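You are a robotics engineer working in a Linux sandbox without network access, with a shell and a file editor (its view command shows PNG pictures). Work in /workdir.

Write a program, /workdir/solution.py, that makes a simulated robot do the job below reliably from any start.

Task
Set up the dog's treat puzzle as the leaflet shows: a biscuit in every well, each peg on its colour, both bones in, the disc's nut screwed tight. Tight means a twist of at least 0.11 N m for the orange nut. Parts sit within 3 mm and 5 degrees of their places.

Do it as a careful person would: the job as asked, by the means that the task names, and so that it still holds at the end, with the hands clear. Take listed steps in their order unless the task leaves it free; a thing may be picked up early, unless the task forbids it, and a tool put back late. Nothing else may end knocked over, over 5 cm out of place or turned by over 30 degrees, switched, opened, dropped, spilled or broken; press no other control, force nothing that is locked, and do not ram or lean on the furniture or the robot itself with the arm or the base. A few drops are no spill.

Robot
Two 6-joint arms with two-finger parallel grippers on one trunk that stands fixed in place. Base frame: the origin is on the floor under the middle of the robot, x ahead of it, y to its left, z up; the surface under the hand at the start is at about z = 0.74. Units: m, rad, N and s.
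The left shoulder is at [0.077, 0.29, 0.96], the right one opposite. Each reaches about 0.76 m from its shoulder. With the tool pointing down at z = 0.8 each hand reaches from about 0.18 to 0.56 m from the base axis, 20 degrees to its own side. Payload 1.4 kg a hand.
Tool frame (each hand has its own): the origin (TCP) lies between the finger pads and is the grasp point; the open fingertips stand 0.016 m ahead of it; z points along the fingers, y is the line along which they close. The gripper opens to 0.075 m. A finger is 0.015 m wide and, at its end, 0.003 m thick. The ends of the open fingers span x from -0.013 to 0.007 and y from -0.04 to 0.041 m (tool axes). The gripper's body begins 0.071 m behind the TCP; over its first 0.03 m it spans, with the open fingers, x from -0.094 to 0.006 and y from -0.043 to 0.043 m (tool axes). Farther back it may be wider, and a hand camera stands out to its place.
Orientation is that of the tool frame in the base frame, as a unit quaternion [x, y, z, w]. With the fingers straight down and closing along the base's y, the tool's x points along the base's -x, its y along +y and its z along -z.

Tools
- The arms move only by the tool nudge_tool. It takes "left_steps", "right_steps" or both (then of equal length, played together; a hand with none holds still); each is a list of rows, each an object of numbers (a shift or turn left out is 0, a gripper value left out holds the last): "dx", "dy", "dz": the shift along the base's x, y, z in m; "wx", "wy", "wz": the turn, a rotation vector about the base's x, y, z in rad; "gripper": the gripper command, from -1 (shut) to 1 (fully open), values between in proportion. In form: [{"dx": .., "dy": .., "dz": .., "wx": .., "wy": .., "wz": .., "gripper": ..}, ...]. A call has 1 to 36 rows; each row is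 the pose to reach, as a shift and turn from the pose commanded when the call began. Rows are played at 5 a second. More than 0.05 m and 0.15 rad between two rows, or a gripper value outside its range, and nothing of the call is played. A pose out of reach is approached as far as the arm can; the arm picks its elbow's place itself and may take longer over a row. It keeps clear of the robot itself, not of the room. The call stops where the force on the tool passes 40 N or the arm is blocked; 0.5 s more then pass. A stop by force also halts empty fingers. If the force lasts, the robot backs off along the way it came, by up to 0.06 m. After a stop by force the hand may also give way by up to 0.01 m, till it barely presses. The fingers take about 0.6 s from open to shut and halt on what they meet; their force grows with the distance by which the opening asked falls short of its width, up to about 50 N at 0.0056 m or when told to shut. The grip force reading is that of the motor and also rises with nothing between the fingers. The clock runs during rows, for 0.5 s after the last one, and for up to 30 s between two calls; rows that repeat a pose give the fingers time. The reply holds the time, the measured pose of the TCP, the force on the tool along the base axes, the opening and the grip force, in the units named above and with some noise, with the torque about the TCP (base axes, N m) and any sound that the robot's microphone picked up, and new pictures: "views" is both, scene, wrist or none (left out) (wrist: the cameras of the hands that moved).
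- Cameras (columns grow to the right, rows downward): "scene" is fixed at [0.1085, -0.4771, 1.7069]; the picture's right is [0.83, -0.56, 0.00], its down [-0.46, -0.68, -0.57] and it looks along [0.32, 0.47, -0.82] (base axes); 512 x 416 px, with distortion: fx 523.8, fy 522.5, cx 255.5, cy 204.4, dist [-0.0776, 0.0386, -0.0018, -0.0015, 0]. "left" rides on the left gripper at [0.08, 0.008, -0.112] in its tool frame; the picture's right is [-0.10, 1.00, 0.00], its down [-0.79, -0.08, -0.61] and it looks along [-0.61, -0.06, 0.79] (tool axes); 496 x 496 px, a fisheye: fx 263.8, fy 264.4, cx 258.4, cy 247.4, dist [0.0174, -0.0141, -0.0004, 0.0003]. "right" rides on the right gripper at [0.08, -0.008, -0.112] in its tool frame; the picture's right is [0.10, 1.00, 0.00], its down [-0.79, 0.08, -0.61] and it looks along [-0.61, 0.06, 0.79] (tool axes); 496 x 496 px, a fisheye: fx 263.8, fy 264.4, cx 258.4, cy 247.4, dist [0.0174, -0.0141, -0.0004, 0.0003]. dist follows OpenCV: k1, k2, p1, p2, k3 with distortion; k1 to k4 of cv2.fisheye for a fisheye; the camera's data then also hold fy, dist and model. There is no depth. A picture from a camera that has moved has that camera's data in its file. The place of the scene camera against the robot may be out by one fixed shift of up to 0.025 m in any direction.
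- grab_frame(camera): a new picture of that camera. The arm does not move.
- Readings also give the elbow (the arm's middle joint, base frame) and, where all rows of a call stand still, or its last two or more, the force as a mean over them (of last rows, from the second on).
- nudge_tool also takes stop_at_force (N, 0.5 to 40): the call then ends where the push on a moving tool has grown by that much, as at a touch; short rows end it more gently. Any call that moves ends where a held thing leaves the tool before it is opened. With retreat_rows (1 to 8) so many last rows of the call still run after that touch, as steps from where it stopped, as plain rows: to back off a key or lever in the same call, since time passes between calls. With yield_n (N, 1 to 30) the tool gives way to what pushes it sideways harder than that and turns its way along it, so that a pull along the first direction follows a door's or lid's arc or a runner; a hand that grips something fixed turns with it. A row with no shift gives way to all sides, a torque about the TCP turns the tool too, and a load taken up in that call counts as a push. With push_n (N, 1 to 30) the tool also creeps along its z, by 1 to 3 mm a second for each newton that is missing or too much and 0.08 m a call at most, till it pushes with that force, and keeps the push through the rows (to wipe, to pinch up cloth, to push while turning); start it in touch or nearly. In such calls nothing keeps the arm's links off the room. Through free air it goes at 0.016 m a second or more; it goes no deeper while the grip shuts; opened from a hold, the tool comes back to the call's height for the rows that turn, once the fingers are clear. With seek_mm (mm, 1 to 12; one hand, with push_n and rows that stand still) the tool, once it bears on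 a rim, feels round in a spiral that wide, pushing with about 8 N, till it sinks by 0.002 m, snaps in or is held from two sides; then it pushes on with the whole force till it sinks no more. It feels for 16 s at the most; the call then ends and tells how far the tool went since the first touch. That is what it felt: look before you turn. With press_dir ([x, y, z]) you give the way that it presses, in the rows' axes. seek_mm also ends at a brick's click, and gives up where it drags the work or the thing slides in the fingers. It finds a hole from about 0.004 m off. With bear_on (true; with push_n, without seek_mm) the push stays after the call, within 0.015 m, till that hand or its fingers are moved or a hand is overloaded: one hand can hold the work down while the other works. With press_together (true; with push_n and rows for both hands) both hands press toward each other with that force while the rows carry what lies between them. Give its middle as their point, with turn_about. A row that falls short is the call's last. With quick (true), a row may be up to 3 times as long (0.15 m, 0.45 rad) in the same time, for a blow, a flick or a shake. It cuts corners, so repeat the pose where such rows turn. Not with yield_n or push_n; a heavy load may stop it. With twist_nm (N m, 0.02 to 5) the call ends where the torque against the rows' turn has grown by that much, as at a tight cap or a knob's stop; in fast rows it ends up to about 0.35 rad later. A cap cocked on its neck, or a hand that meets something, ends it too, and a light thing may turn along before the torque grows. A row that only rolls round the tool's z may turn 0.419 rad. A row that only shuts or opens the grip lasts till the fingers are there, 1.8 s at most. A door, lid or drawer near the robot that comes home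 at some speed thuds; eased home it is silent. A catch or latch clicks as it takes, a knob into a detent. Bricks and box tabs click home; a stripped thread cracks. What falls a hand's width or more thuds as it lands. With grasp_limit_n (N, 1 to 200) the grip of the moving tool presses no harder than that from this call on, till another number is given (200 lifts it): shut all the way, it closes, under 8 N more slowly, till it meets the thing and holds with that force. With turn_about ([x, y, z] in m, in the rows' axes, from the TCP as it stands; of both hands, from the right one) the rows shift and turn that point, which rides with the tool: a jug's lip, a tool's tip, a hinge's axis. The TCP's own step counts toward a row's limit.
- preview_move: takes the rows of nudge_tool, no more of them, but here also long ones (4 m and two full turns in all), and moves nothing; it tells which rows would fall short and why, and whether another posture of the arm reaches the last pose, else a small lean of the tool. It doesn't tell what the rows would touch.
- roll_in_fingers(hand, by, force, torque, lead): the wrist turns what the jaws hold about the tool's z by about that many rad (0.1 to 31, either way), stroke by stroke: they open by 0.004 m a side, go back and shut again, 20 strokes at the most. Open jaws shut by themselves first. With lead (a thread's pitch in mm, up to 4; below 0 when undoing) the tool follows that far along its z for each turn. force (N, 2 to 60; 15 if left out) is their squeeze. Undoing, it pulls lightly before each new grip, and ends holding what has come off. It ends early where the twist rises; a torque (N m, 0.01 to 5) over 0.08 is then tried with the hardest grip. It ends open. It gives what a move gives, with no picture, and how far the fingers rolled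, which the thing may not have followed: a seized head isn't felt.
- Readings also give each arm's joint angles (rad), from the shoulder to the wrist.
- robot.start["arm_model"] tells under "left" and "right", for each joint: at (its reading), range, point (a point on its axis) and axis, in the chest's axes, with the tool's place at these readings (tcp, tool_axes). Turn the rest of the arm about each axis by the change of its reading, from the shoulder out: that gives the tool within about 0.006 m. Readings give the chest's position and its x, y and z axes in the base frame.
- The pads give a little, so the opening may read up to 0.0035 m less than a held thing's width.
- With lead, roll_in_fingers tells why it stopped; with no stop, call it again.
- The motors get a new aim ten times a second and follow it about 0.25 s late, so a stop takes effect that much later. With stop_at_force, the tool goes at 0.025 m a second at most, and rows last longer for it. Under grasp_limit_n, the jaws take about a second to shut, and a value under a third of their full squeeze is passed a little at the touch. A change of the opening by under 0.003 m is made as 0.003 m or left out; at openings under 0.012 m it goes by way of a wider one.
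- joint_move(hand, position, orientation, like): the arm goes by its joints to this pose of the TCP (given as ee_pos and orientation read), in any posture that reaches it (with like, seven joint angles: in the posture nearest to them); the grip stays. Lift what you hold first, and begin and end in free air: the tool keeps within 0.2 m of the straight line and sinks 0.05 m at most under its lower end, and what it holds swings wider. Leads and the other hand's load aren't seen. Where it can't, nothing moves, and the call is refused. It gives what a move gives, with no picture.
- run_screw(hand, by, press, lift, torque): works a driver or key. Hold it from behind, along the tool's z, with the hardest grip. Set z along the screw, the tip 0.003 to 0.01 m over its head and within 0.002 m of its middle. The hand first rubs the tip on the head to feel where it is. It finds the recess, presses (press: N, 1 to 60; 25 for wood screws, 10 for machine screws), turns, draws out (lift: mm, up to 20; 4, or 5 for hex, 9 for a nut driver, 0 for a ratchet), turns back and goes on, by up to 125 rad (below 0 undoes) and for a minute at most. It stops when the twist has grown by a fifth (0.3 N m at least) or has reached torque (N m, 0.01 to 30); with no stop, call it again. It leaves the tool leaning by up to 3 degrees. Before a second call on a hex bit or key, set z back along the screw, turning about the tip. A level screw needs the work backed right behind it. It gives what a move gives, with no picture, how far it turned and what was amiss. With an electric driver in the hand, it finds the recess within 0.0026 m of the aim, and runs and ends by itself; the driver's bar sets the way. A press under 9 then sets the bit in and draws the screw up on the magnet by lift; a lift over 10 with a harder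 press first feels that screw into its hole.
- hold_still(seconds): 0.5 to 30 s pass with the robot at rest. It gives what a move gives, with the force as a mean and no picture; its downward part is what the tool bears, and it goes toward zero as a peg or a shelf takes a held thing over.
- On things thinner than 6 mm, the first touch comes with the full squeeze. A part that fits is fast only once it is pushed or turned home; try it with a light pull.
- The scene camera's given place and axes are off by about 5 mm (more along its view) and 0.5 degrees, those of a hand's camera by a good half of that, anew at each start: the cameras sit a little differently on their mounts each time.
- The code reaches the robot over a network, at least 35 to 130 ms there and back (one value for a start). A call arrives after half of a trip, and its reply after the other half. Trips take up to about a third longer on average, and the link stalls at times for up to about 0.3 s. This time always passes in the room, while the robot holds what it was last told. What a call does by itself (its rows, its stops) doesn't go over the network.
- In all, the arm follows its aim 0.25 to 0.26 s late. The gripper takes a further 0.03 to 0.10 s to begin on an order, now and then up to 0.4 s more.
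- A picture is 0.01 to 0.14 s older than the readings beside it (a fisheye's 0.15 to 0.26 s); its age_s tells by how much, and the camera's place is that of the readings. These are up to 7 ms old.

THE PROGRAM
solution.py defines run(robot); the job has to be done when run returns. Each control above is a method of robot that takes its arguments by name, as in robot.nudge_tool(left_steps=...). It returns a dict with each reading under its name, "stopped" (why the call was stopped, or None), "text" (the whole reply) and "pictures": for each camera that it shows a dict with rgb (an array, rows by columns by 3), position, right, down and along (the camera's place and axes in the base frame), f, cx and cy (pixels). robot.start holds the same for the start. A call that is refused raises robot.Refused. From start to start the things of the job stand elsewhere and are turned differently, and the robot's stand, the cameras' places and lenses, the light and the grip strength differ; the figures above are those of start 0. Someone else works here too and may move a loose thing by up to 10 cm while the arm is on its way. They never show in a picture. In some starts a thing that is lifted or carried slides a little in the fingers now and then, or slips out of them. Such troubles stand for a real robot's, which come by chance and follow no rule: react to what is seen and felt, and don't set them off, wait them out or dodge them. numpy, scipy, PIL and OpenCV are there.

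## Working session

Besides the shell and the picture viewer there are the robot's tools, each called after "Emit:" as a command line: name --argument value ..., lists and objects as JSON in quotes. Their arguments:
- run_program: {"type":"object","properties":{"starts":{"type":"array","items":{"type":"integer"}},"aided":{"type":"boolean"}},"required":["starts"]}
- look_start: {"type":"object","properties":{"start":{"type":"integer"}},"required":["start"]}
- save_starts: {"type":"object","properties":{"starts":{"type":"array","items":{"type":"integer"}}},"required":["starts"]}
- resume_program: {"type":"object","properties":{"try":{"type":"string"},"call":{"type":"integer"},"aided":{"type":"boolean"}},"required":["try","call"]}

Start 0 reads:
time: 0.0
left_ee_pos: [0.3117, 0.119, 0.9707]
left_orientation: [0.001, 1.0, -0.005, 0.001]
left_ft_force: [0.3, -1.0, -1.3]
left_torque: [-0.01, 0.0, 0.0]
left_width: 0.075
left_grasp_force: 0.2
left_joint angles: [0.545, 0.279, 0.0, 1.543, 1.314, 1.562, 0.545]
left_elbow: [0.139, 0.252, 1.214]
right_ee_pos: [0.2595, -0.4689, 0.9695]
right_orientation: [0.0, 1.0, -0.007, -0.008]
right_ft_force: [-0.9, -0.3, -0.2]
right_torque: [-0.02, 0.0, 0.0]
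right_width: 0.075
right_grasp_force: 0.0
right_joint angles: [-0.595, 0.098, 0.0, 1.766, 1.281, 1.59, -0.595]
right_elbow: [0.098, -0.3261, 1.2229]
chest position: [-0.0001, 0.0, 0.9598]
chest axes: [[1.0, -0.0004, 0.0], [0.0004, 1.0, 0.0], [0.0, 0.0, 1.0]]
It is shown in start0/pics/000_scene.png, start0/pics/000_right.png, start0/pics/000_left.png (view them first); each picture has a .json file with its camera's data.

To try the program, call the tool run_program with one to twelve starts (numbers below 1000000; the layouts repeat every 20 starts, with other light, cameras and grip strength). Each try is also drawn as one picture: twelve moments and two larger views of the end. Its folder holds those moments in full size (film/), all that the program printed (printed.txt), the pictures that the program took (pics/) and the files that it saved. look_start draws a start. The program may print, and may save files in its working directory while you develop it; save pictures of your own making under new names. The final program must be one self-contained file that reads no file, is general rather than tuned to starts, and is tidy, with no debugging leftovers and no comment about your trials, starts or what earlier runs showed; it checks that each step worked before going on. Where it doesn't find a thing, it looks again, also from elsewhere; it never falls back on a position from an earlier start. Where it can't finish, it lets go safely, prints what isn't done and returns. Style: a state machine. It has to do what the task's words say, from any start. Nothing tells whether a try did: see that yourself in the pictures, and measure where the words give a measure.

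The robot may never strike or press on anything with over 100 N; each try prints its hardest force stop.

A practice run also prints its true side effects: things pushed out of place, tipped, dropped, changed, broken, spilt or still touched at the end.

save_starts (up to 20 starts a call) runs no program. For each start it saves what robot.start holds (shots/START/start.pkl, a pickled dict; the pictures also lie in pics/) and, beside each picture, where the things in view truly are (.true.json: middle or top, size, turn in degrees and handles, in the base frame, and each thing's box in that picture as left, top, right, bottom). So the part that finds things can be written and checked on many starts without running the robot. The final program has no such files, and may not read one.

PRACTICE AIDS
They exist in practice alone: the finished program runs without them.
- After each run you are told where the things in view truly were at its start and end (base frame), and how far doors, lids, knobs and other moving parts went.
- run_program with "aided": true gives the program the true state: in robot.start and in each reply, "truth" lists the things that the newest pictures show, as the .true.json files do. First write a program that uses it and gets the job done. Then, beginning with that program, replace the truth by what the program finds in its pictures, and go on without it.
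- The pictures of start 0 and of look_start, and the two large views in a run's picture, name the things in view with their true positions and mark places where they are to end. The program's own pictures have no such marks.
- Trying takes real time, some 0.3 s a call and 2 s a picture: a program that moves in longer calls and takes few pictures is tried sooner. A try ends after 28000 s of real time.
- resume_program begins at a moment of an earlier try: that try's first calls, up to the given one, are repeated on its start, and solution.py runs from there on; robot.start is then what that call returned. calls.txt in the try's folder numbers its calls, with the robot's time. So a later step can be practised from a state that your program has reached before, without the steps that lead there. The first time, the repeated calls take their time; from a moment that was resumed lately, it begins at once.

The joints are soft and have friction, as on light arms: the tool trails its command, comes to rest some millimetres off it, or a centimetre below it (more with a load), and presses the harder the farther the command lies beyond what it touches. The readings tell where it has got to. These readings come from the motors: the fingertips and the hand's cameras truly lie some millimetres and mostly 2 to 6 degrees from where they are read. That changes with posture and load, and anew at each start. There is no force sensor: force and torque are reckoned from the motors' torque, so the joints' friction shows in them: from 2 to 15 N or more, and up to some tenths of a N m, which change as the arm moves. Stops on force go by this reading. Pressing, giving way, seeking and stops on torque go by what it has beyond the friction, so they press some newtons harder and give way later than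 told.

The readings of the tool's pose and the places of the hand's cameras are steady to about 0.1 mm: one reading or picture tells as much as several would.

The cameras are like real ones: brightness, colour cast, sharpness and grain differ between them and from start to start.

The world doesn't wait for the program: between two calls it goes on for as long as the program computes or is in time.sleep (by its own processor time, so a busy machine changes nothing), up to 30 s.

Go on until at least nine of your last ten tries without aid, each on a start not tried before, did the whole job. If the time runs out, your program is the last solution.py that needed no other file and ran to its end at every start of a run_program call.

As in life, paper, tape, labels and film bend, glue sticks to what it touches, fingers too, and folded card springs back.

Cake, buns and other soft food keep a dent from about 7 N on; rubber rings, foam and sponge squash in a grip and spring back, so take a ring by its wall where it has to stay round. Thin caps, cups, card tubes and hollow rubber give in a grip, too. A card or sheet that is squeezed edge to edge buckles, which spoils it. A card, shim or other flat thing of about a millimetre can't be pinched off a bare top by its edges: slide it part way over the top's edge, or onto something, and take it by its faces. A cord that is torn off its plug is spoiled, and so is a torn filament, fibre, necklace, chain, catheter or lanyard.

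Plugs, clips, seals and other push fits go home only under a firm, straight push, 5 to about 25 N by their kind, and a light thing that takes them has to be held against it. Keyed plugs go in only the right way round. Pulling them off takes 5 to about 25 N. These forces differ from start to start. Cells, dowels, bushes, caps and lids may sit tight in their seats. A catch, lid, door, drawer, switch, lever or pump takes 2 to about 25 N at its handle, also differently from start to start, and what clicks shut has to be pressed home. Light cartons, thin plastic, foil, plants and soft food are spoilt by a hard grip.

```bash
cd /workdir; ls -laR . | head -50; cat start0/pics/*.json; nproc; free -g; python3 -c "import numpy, scipy, cv2, PIL, sys; print(sys.version, numpy.__version__, scipy.__version__, cv2.__version__, PIL.__version__)"
```

```text
.:
total 16
drwxr-xr-x  4 agent agent 4096 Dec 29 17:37 .
drwxr-xr-x 22 root  root  4096 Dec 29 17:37 ..
drwxr-xr-x  2 agent agent 4096 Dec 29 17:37 pics
drwxr-xr-x  3 agent agent 4096 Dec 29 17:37 start0

./pics:
total 8
drwxr-xr-x 2 agent agent 4096 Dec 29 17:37 .
drwxr-xr-x 4 agent agent 4096 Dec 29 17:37 ..

./start0:
total 12
drwxr-xr-x 3 agent agent 4096 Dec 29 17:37 .
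drwxr-xr-x 4 agent agent 4096 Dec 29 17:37 ..
drwxr-xr-x 2 agent agent 4096 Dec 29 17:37 pics

./start0/pics:
total 1048
drwxr-xr-x 2 agent agent   4096 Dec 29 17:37 .
drwxr-xr-x 3 agent agent   4096 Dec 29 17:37 ..
-rw-r--r-- 1 agent agent    277 Jan  1  1970 000_left.json
-rw-r--r-- 1 agent agent 342762 Jan  1  1970 000_left.png
-rw-r--r-- 1 agent agent    276 Jan  1  1970 000_right.json
-rw-r--r-- 1 agent agent 367932 Jan  1  1970 000_right.png
-rw-r--r-- 1 agent agent    279 Jan  1  1970 000_scene.json
-rw-r--r-- 1 agent agent 337995 Jan  1  1970 000_scene.png
{"position": [0.2315, 0.1288, 1.0816], "right": [0.0977, 0.9952, -0.0121], "down": [0.7866, -0.0697, 0.6135], "along": [0.6096, -0.0695, -0.7897], "f": 263.8, "cx": 258.4, "cy": 247.4, "fy": 264.4, "dist": [0.0174, -0.0141, -0.0004, 0.0003], "model": "fisheye", "age_s": 0.189}{"position": [0.1808, -0.4757, 1.0825], "right": [-0.098, 0.9951, -0.0133], "down": [0.7962, 0.0864, 0.5988], "along": [0.5971, 0.0481, -0.8008], "f": 263.8, "cx": 258.4, "cy": 247.4, "fy": 264.4, "dist": [0.0174, -0.0141, -0.0004, 0.0003], "model": "fisheye", "age_s": 0.207}{"position": [0.1085, -0.4771, 1.7069], "right": [0.8265, -0.5629, 0.0], "down": [-0.4616, -0.6777, -0.5725], "along": [0.3223, 0.4731, -0.8199], "f": 523.8, "cx": 255.5, "cy": 204.4, "fy": 522.5, "dist": [-0.0776, 0.0386, -0.0018, -0.0015, 0], "model": "radial", "age_s": 0.128}2
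               total        used        free      shared  buff/cache   available
Mem:               3           0           3           0           0           3
Swap:              0           0           0
3.13.15 (main, Aug  5 2026, 12:25:43) [GCC 15.3.0] 2.3.5 1.16.1 4.12.0 12.3.0
```

View /workdir/start0/pics/000_scene.png

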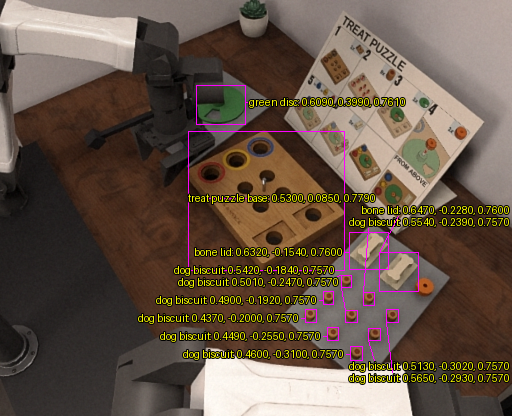

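View /workdir/start0/pics/000_right.png

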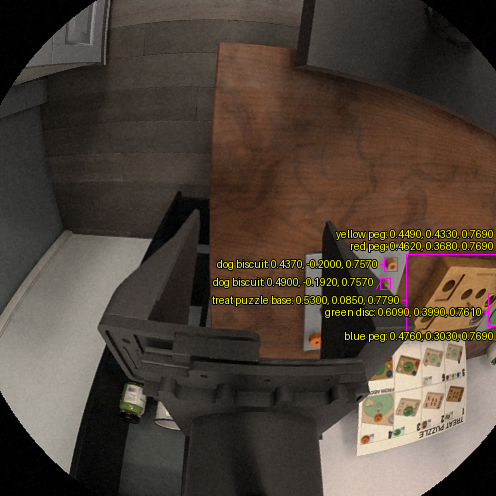

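View /workdir/start0/pics/000_left.png

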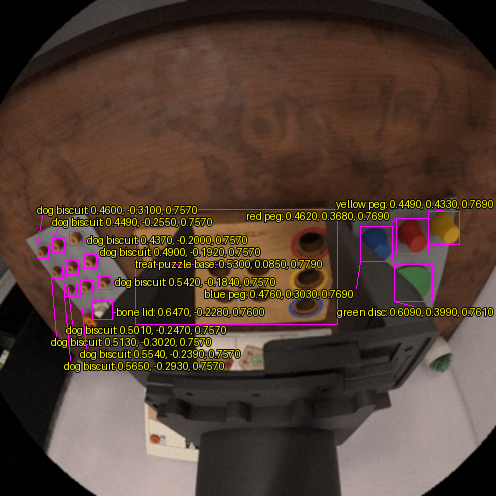

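Emit:
save_starts --starts '[0,1,2,3,4,5,6,7,8,9,10,11,12,13,14,15,16,17,18,19]'

```text
shots/0: start.pkl, pics/000_scene.true.json, pics/000_right.true.json, pics/000_left.true.json
shots/1: start.pkl, pics/000_scene.true.json, pics/000_right.true.json, pics/000_left.true.json
shots/2: start.pkl, pics/000_scene.true.json, pics/000_right.true.json, pics/000_left.true.json
shots/3: start.pkl, pics/000_scene.true.json, pics/000_right.true.json, pics/000_left.true.json
shots/4: start.pkl, pics/000_scene.true.json, pics/000_right.true.json, pics/000_left.true.json
shots/5: start.pkl, pics/000_scene.true.json, pics/000_right.true.json, pics/000_left.true.json
shots/6: start.pkl, pics/000_scene.true.json, pics/000_right.true.json, pics/000_left.true.json
shots/7: start.pkl, pics/000_scene.true.json, pics/000_right.true.json, pics/000_left.true.json
shots/8: start.pkl, pics/000_scene.true.json, pics/000_right.true.json, pics/000_left.true.json
shots/9: start.pkl, pics/000_scene.true.json, pics/000_right.true.json, pics/000_left.true.json
shots/10: start.pkl, pics/000_scene.true.json, pics/000_right.true.json, pics/000_left.true.json
shots/11: start.pkl, pics/000_scene.true.json, pics/000_right.true.json, pics/000_left.true.json
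shots/12: start.pkl, pics/000_scene.true.json, pics/000_right.true.json, pics/000_left.true.json
shots/13: start.pkl, pics/000_scene.true.json, pics/000_right.true.json, pics/000_left.true.json
shots/14: start.pkl, pics/000_scene.true.json, pics/000_right.true.json, pics/000_left.true.json
shots/15: start.pkl, pics/000_scene.true.json, pics/000_right.true.json, pics/000_left.true.json
shots/16: start.pkl, pics/000_scene.true.json, pics/000_right.true.json, pics/000_left.true.json
shots/17: start.pkl, pics/000_scene.true.json, pics/000_right.true.json, pics/000_left.true.json
shots/18: start.pkl, pics/000_scene.true.json, pics/000_right.true.json, pics/000_left.true.json
shots/19: start.pkl, pics/000_scene.true.json, pics/000_right.true.json, pics/000_left.true.json
```

```bash
cd /workdir; ls -la shots/0 shots/0/pics; cat shots/0/pics/*.true.json; python3 -c "
import pickle
s=pickle.load(open('shots/0/start.pkl','rb'))
for k,v in s.items():
    if k!='pictures': print(k, ':', v)
for k,v in s['pictures'].items():
    print(k, {a:(b if a!='rgb' else b.shape) for a,b in v.items()})
"
```

```text
shots/0:
total 2084
drwxr-xr-x  3 agent agent    4096 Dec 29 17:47 .
drwxr-xr-x 22 agent agent    4096 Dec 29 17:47 ..
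drwxr-xr-x  2 agent agent    4096 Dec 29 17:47 pics
-rw-r--r--  1 agent agent 2120042 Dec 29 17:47 start.pkl

shots/0/pics:
total 1072
drwxr-xr-x 2 agent agent   4096 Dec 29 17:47 .
drwxr-xr-x 3 agent agent   4096 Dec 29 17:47 ..
-rw-r--r-- 1 agent agent    277 Jan  1  1970 000_left.json
-rw-r--r-- 1 agent agent 340071 Jan  1  1970 000_left.png
-rw-r--r-- 1 agent agent   2718 Jan  1  1970 000_left.true.json
-rw-r--r-- 1 agent agent    276 Jan  1  1970 000_right.json
-rw-r--r-- 1 agent agent 383449 Jan  1  1970 000_right.png
-rw-r--r-- 1 agent agent   2504 Jan  1  1970 000_right.true.json
-rw-r--r-- 1 agent agent    279 Jan  1  1970 000_scene.json
-rw-r--r-- 1 agent agent 333194 Jan  1  1970 000_scene.png
-rw-r--r-- 1 agent agent   2677 Jan  1  1970 000_scene.true.json
{"time_s": 0.0, "things": [{"name": "treat puzzle base", "centre": [0.53, 0.085, 0.779], "size": [0.3, 0.22, 0.078], "yaw": -90.0, "tilt": 0, "foot_top_z": [0.74, 0.818], "box": [135, 209, 337, 324]}, {"name": "dog biscuit", "centre": [0.437, -0.2, 0.757], "size": [0.02, 0.02, 0.018], "yaw": -168.0, "tilt": 0, "foot_top_z": [0.748, 0.766], "box": [69, 231, 83, 245]}, {"name": "dog biscuit", "centre": [0.449, -0.255, 0.757], "size": [0.02, 0.02, 0.018], "yaw": -128.0, "tilt": 0, "foot_top_z": [0.748, 0.766], "box": [52, 238, 64, 252]}, {"name": "dog biscuit", "centre": [0.46, -0.31, 0.757], "size": [0.02, 0.02, 0.018], "yaw": -88.0, "tilt": 0, "foot_top_z": [0.748, 0.766], "box": [37, 245, 48, 258]}, {"name": "dog biscuit", "centre": [0.49, -0.192, 0.757], "size": [0.02, 0.02, 0.018], "yaw": -48.0, "tilt": 0, "foot_top_z": [0.748, 0.766], "box": [84, 254, 96, 268]}, {"name": "dog biscuit", "centre": [0.501, -0.247, 0.757], "size": [0.02, 0.02, 0.018], "yaw": -8.0, "tilt": 0, "foot_top_z": [0.748, 0.766], "box":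 [66, 260, 78, 274]}, {"name": "dog biscuit", "centre": [0.513, -0.302, 0.757], "size": [0.02, 0.02, 0.018], "yaw": 32.0, "tilt": 0, "foot_top_z": [0.748, 0.766], "box": [51, 265, 62, 278]}, {"name": "dog biscuit", "centre": [0.542, -0.184, 0.757], "size": [0.02, 0.02, 0.018], "yaw": 72.0, "tilt": 0, "foot_top_z": [0.748, 0.766], "box": [98, 276, 111, 289]}, {"name": "dog biscuit", "centre": [0.554, -0.239, 0.757], "size": [0.02, 0.02, 0.018], "yaw": 112.0, "tilt": 0, "foot_top_z": [0.748, 0.766], "box": [80, 280, 92, 293]}, {"name": "dog biscuit", "centre": [0.565, -0.293, 0.757], "size": [0.02, 0.02, 0.018], "yaw": 152.0, "tilt": 0, "foot_top_z": [0.748, 0.766], "box": [64, 283, 76, 296]}, {"name": "red peg", "centre": [0.462, 0.368, 0.769], "size": [0.047, 0.047, 0.042], "yaw": -168.0, "tilt": 0, "foot_top_z": [0.748, 0.79], "box": [396, 218, 428, 253]}, {"name": "yellow peg", "centre": [0.449, 0.433, 0.769], "size": [0.047, 0.047, 0.042], "yaw": -168.0, "tilt": 0, "foot_top_z": [0.748, 0.79], "box": [428, 211, 459, 244]}, {"name": "blue peg", "centre": [0.476, 0.303, 0.769], "size": [0.047, 0.047, 0.042], "yaw": -168.0, "tilt": 0, "foot_top_z": [0.748, 0.79], "box": [360, 226, 392, 261]}, {"name": "bone lid", "centre": [0.632, -0.154, 0.76], "size": [0.046, 0.078, 0.024], "yaw": -78.0, "tilt": 0, "foot_top_z": [0.748, 0.772]}, {"name": "bone lid", "centre": [0.647, -0.228, 0.76], "size": [0.046, 0.078, 0.024], "yaw": -78.0, "tilt": 0, "foot_top_z": [0.748, 0.772], "box": [92, 300, 112, 319]}, {"name": "green disc", "centre": [0.609, 0.399, 0.761], "size": [0.14, 0.14, 0.026], "yaw": -138.0, "tilt": 0, "foot_top_z": [0.748, 0.774], "box": [394, 264, 432, 301]}]}{"time_s": 0.0, "things": [{"name": "treat puzzle base", "centre": [0.53, 0.085, 0.779], "size": [0.3, 0.22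, 0.078], "yaw": -90.0, "tilt": 0, "foot_top_z": [0.74, 0.818], "box": [406, 254, 518, 339]}, {"name": "dog biscuit", "centre": [0.437, -0.2, 0.757], "size": [0.02, 0.02, 0.018], "yaw": -168.0, "tilt": 0, "foot_top_z": [0.748, 0.766], "box": [384, 257, 397, 271]}, {"name": "dog biscuit", "centre": [0.449, -0.255, 0.757], "size": [0.02, 0.02, 0.018], "yaw": -128.0, "tilt": 0, "foot_top_z": [0.748, 0.766]}, {"name": "dog biscuit", "centre": [0.46, -0.31, 0.757], "size": [0.02, 0.02, 0.018], "yaw": -88.0, "tilt": 0, "foot_top_z": [0.748, 0.766]}, {"name": "dog biscuit", "centre": [0.49, -0.192, 0.757], "size": [0.02, 0.02, 0.018], "yaw": -48.0, "tilt": 0, "foot_top_z": [0.748, 0.766], "box": [380, 278, 390, 289]}, {"name": "dog biscuit", "centre": [0.501, -0.247, 0.757], "size": [0.02, 0.02, 0.018], "yaw": -8.0, "tilt": 0, "foot_top_z": [0.748, 0.766]}, {"name": "dog biscuit", "centre": [0.513, -0.302, 0.757], "size": [0.02, 0.02, 0.018], "yaw": 32.0, "tilt": 0, "foot_top_z": [0.748, 0.766]}, {"name": "dog biscuit", "centre": [0.542, -0.184, 0.757], "size": [0.02, 0.02, 0.018], "yaw": 72.0, "tilt": 0, "foot_top_z": [0.748, 0.766]}, {"name": "dog biscuit", "centre": [0.554, -0.239, 0.757], "size": [0.02, 0.02, 0.018], "yaw": 112.0, "tilt": 0, "foot_top_z": [0.748, 0.766]}, {"name": "dog biscuit", "centre": [0.565, -0.293, 0.757], "size": [0.02, 0.02, 0.018], "yaw": 152.0, "tilt": 0, "foot_top_z": [0.748, 0.766]}, {"name": "red peg", "centre": [0.462, 0.368, 0.769], "size": [0.047, 0.047, 0.042], "yaw": -168.0, "tilt": 0, "foot_top_z": [0.748, 0.79], "box": [519, 269, 535, 289]}, {"name": "yellow peg", "centre": [0.449, 0.433, 0.769], "size": [0.047, 0.047, 0.042], "yaw": -168.0, "tilt": 0, "foot_top_z": [0.748, 0.79], "box": [530, 265, 544, 286]}, {"name": "blue peg", "centre":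 [0.476, 0.303, 0.769], "size": [0.047, 0.047, 0.042], "yaw": -168.0, "tilt": 0, "foot_top_z": [0.748, 0.79], "box": [507, 271, 524, 294]}, {"name": "bone lid", "centre": [0.632, -0.154, 0.76], "size": [0.046, 0.078, 0.024], "yaw": -78.0, "tilt": 0, "foot_top_z": [0.748, 0.772]}, {"name": "bone lid", "centre": [0.647, -0.228, 0.76], "size": [0.046, 0.078, 0.024], "yaw": -78.0, "tilt": 0, "foot_top_z": [0.748, 0.772]}, {"name": "green disc", "centre": [0.609, 0.399, 0.761], "size": [0.14, 0.14, 0.026], "yaw": -138.0, "tilt": 0, "foot_top_z": [0.748, 0.774], "box": [488, 293, 520, 326]}]}{"time_s": 0.0, "things": [{"name": "treat puzzle base", "centre": [0.53, 0.085, 0.779], "size": [0.3, 0.22, 0.078], "yaw": -90.0, "tilt": 0, "foot_top_z": [0.74, 0.818], "box": [188, 131, 344, 270]}, {"name": "dog biscuit", "centre": [0.437, -0.2, 0.757], "size": [0.02, 0.02, 0.018], "yaw": -168.0, "tilt": 0, "foot_top_z": [0.748, 0.766], "box": [305, 309, 316, 322]}, {"name": "dog biscuit", "centre": [0.449, -0.255, 0.757], "size": [0.02, 0.02, 0.018], "yaw": -128.0, "tilt": 0, "foot_top_z": [0.748, 0.766], "box": [327, 327, 338, 340]}, {"name": "dog biscuit", "centre": [0.46, -0.31, 0.757], "size": [0.02, 0.02, 0.018], "yaw": -88.0, "tilt": 0, "foot_top_z": [0.748, 0.766], "box": [350, 346, 362, 360]}, {"name": "dog biscuit", "centre": [0.49, -0.192, 0.757], "size": [0.02, 0.02, 0.018], "yaw": -48.0, "tilt": 0, "foot_top_z": [0.748, 0.766], "box": [323, 291, 333, 304]}, {"name": "dog biscuit", "centre": [0.501, -0.247, 0.757], "size": [0.02, 0.02, 0.018], "yaw": -8.0, "tilt": 0, "foot_top_z": [0.748, 0.766], "box": [345, 310, 357, 322]}, {"name": "dog biscuit", "centre": [0.513, -0.302, 0.757], "size": [0.02, 0.02, 0.018], "yaw": 32.0, "tilt": 0, "foot_top_z": [0.748, 0.766], "box": [368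, 328, 380, 340]}, {"name": "dog biscuit", "centre": [0.542, -0.184, 0.757], "size": [0.02, 0.02, 0.018], "yaw": 72.0, "tilt": 0, "foot_top_z": [0.748, 0.766], "box": [341, 275, 351, 287]}, {"name": "dog biscuit", "centre": [0.554, -0.239, 0.757], "size": [0.02, 0.02, 0.018], "yaw": 112.0, "tilt": 0, "foot_top_z": [0.748, 0.766], "box": [363, 292, 374, 305]}, {"name": "dog biscuit", "centre": [0.565, -0.293, 0.757], "size": [0.02, 0.02, 0.018], "yaw": 152.0, "tilt": 0, "foot_top_z": [0.748, 0.766], "box": [386, 309, 398, 322]}, {"name": "red peg", "centre": [0.462, 0.368, 0.769], "size": [0.047, 0.047, 0.042], "yaw": -168.0, "tilt": 0, "foot_top_z": [0.748, 0.79]}, {"name": "yellow peg", "centre": [0.449, 0.433, 0.769], "size": [0.047, 0.047, 0.042], "yaw": -168.0, "tilt": 0, "foot_top_z": [0.748, 0.79]}, {"name": "blue peg", "centre": [0.476, 0.303, 0.769], "size": [0.047, 0.047, 0.042], "yaw": -168.0, "tilt": 0, "foot_top_z": [0.748, 0.79]}, {"name": "bone lid", "centre": [0.632, -0.154, 0.76], "size": [0.046, 0.078, 0.024], "yaw": -78.0, "tilt": 0, "foot_top_z": [0.748, 0.772], "box": [349, 232, 388, 269]}, {"name": "bone lid", "centre": [0.647, -0.228, 0.76], "size": [0.046, 0.078, 0.024], "yaw": -78.0, "tilt": 0, "foot_top_z": [0.748, 0.772], "box": [379, 252, 418, 291]}, {"name": "green disc", "centre": [0.609, 0.399, 0.761], "size": [0.14, 0.14, 0.026], "yaw": -138.0, "tilt": 0, "foot_top_z": [0.748, 0.774], "box": [196, 85, 245, 124]}]}stopped : None
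text : time: 0.0
left_ee_pos: [0.3117, 0.119, 0.9707]
left_orientation: [0.001, 1.0, -0.005, 0.001]
left_ft_force: [0.3, -1.0, -1.3]
left_torque: [-0.01, 0.0, 0.0]
left_width: 0.075
left_grasp_force: 0.2
left_joint angles: [0.545, 0.279, 0.0, 1.543, 1.314, 1.562, 0.545]
left_elbow: [0.139, 0.252, 1.214]
right_ee_pos: [0.2595, -0.4689, 0.9695]
right_orientation: [0.0, 1.0, -0.007, -0.008]
right_ft_force: [-0.9, -0.3, -0.2]
right_torque: [-0.02, 0.0, 0.0]
right_width: 0.075
right_grasp_force: 0.0
right_joint angles: [-0.595, 0.098, 0.0, 1.766, 1.281, 1.59, -0.595]
right_elbow: [0.098, -0.3261, 1.2229]
chest position: [-0.0001, 0.0, 0.9598]
chest axes: [[1.0, -0.0004, 0.0], [0.0004, 1.0, 0.0], [0.0, 0.0, 1.0]]
time : 0.0
left_ee_pos : [0.3117, 0.119, 0.9707]
left_orientation : [0.001, 1.0, -0.005, 0.001]
left_ft_force : [0.3, -1.0, -1.3]
left_torque : [-0.01, 0.0, 0.0]
left_width : 0.075
left_grasp_force : 0.2
left_joint angles : [0.545, 0.279, 0.0, 1.543, 1.314, 1.562, 0.545]
left_elbow : [0.139, 0.252, 1.214]
right_ee_pos : [0.2595, -0.4689, 0.9695]
right_orientation : [0.0, 1.0, -0.007, -0.008]
right_ft_force : [-0.9, -0.3, -0.2]
right_torque : [-0.02, 0.0, 0.0]
right_width : 0.075
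right_grasp_force : 0.0
right_joint angles : [-0.595, 0.098, 0.0, 1.766, 1.281, 1.59, -0.595]
right_elbow : [0.098, -0.3261, 1.2229]
chest position : [-0.0001, 0.0, 0.9598]
chest axes : [[1.0, -0.0004, 0.0], [0.0004, 1.0, 0.0], [0.0, 0.0, 1.0]]
arm_model : {'left': {'at': [0.54542, 0.27943, 0.0, 1.54252, 1.31353, 1.56224, 0.54489], 'range': [[-2.58309, 3.01942], [-1.53589, 2.05949], [0.0, 0.0], [0.03491, 3.05433], [-1.53589, 1.53589], [0.03491, 3.10669], [-2.05949, 2.05949]], 'point': [[0.06, 0.3, -0.0409], [0.0771, 0.2896, 0.0], [0.0771, 0.2896, 0.0], [0.1393, 0.2518, 0.2538], [0.355, 0.121, 0.251], [0.3891, 0.1003, 0.1773], [0.3554, 0.1204, 0.1417]], 'axis': [[0.0, 0.0, -1.0], [0.5187, 0.8549, 0.0], [0.0, 0.0, 0.0], [0.5187, 0.8549, 0.0], [0.5187, 0.8549, 0.0], [0.8549, -0.5187, 0.0062], [-0.0009, 0.0105, 0.9999]], 'slides': [False, False, False, False, False, False, False], 'tcp': [0.3115, 0.119, 0.0107], 'tool_axes': [[-1.0, 0.0005, -0.0009], [0.0005, 0.9999, -0.0105], [0.0009, -0.0105, -0.9999]]}, 'right': {'at': [-0.59463, 0.09826, 0.0, 1.76697, 1.28142, 1.59034, -0.59481], 'range': [[-2.58309, 3.01942], [-1.53589, 2.05949], [0.0, 0.0], [0.03491, 3.05433], [-1.53589, 1.53589], [0.03491, 3.10669], [-2.05949, 2.05949]], 'point': [[0.06, -0.3, -0.0409], [0.0766, -0.3112, 0.0], [0.0766, -0.3112, 0.0], [0.0981, -0.3257, 0.2627], [0.3067, -0.4668, 0.249], [0.3391, -0.4887, 0.1748], [0.3058, -0.4671, 0.1397]], 'axis': [[0.0, 0.0, 1.0], [0.5602, 0.8284, 0.0], [0.0, 0.0, 0.0], [0.5602, 0.8284, 0.0], [0.5602, 0.8284, 0.0], [-0.8284, 0.5602, 0.0052], [-0.0153, -0.0133, -0.9998]], 'slides': [False, False, False, False, False, False, False], 'tcp': [0.2598, -0.4688, 0.0094], 'tool_axes': [[-0.9999, -0.0001, 0.0153], [-0.0003, 0.9999, -0.0133], [-0.0153, -0.0133, -0.9998]]}}
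scene {'position': array([ 0.1085, -0.4771,  1.7069]), 'right': array([ 0.8265, -0.5629,  0.    ]), 'down': array([-0.4616, -0.6777, -0.5725]), 'along': array([ 0.3223,  0.4731, -0.8199]), 'f': 523.8, 'cx': 255.5, 'cy': 204.4, 'fy': 522.5, 'dist': array([-0.0776,  0.0386, -0.0018, -0.0015,  0.    ]), 'model': 'radial', 'age_s': 0.128, 'rgb': (416, 512, 3)}
right {'position': array([ 0.1808, -0.4757,  1.0825]), 'right': array([-0.098 ,  0.9951, -0.0133]), 'down': array([0.7962, 0.0864, 0.5988]), 'along': array([ 0.5971,  0.0481, -0.8008]), 'f': 263.8, 'cx': 258.4, 'cy': 247.4, 'fy': 264.4, 'dist': array([ 0.0174, -0.0141, -0.0004,  0.0003]), 'model': 'fisheye', 'age_s': 0.207, 'rgb': (496, 496, 3)}
left {'position': array([0.2315, 0.1288, 1.0816]), 'right': array([ 0.0977,  0.9952, -0.0121]), 'down': array([ 0.7866, -0.0697,  0.6135]), 'along': array([ 0.6096, -0.0695, -0.7897]), 'f': 263.8, 'cx': 258.4, 'cy': 247.4, 'fy': 264.4, 'dist': array([ 0.0174, -0.0141, -0.0004,  0.0003]), 'model': 'fisheye', 'age_s': 0.189, 'rgb': (496, 496, 3)}
```

```bash
cd /workdir; mkdir -p tmp; python3 -c "
import pickle, cv2, numpy as np
ims=[]
for i in range(20):
    s=pickle.load(open(f'shots/{i}/start.pkl','rb'))
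    im=s['pictures']['scene']['rgb'][:,:,::-1].copy()
    cv2.putText(im,str(i),(5,25),0,0.8,(0,255,255),2)
    ims.append(im)
for k in range(0,20,6):
    sub=ims[k:k+6]
    while len(sub)<6: sub.append(np.zeros_like(ims[0]))
    cv2.imwrite(f'tmp/scenes{k}.png',np.vstack([np.hstack(sub[:3]),np.hstack(sub[3:])]))
s=pickle.load(open(f'shots/0/start.pkl','rb'))
im=s['pictures']['scene']['rgb'][:,:,::-1]
cv2.imwrite('tmp/s0.png',cv2.resize(im[0:400,160:512],None,fx=3.5,fy=3.5,interpolation=cv2.INTER_CUBIC))
"
```

```text
(no output)
```

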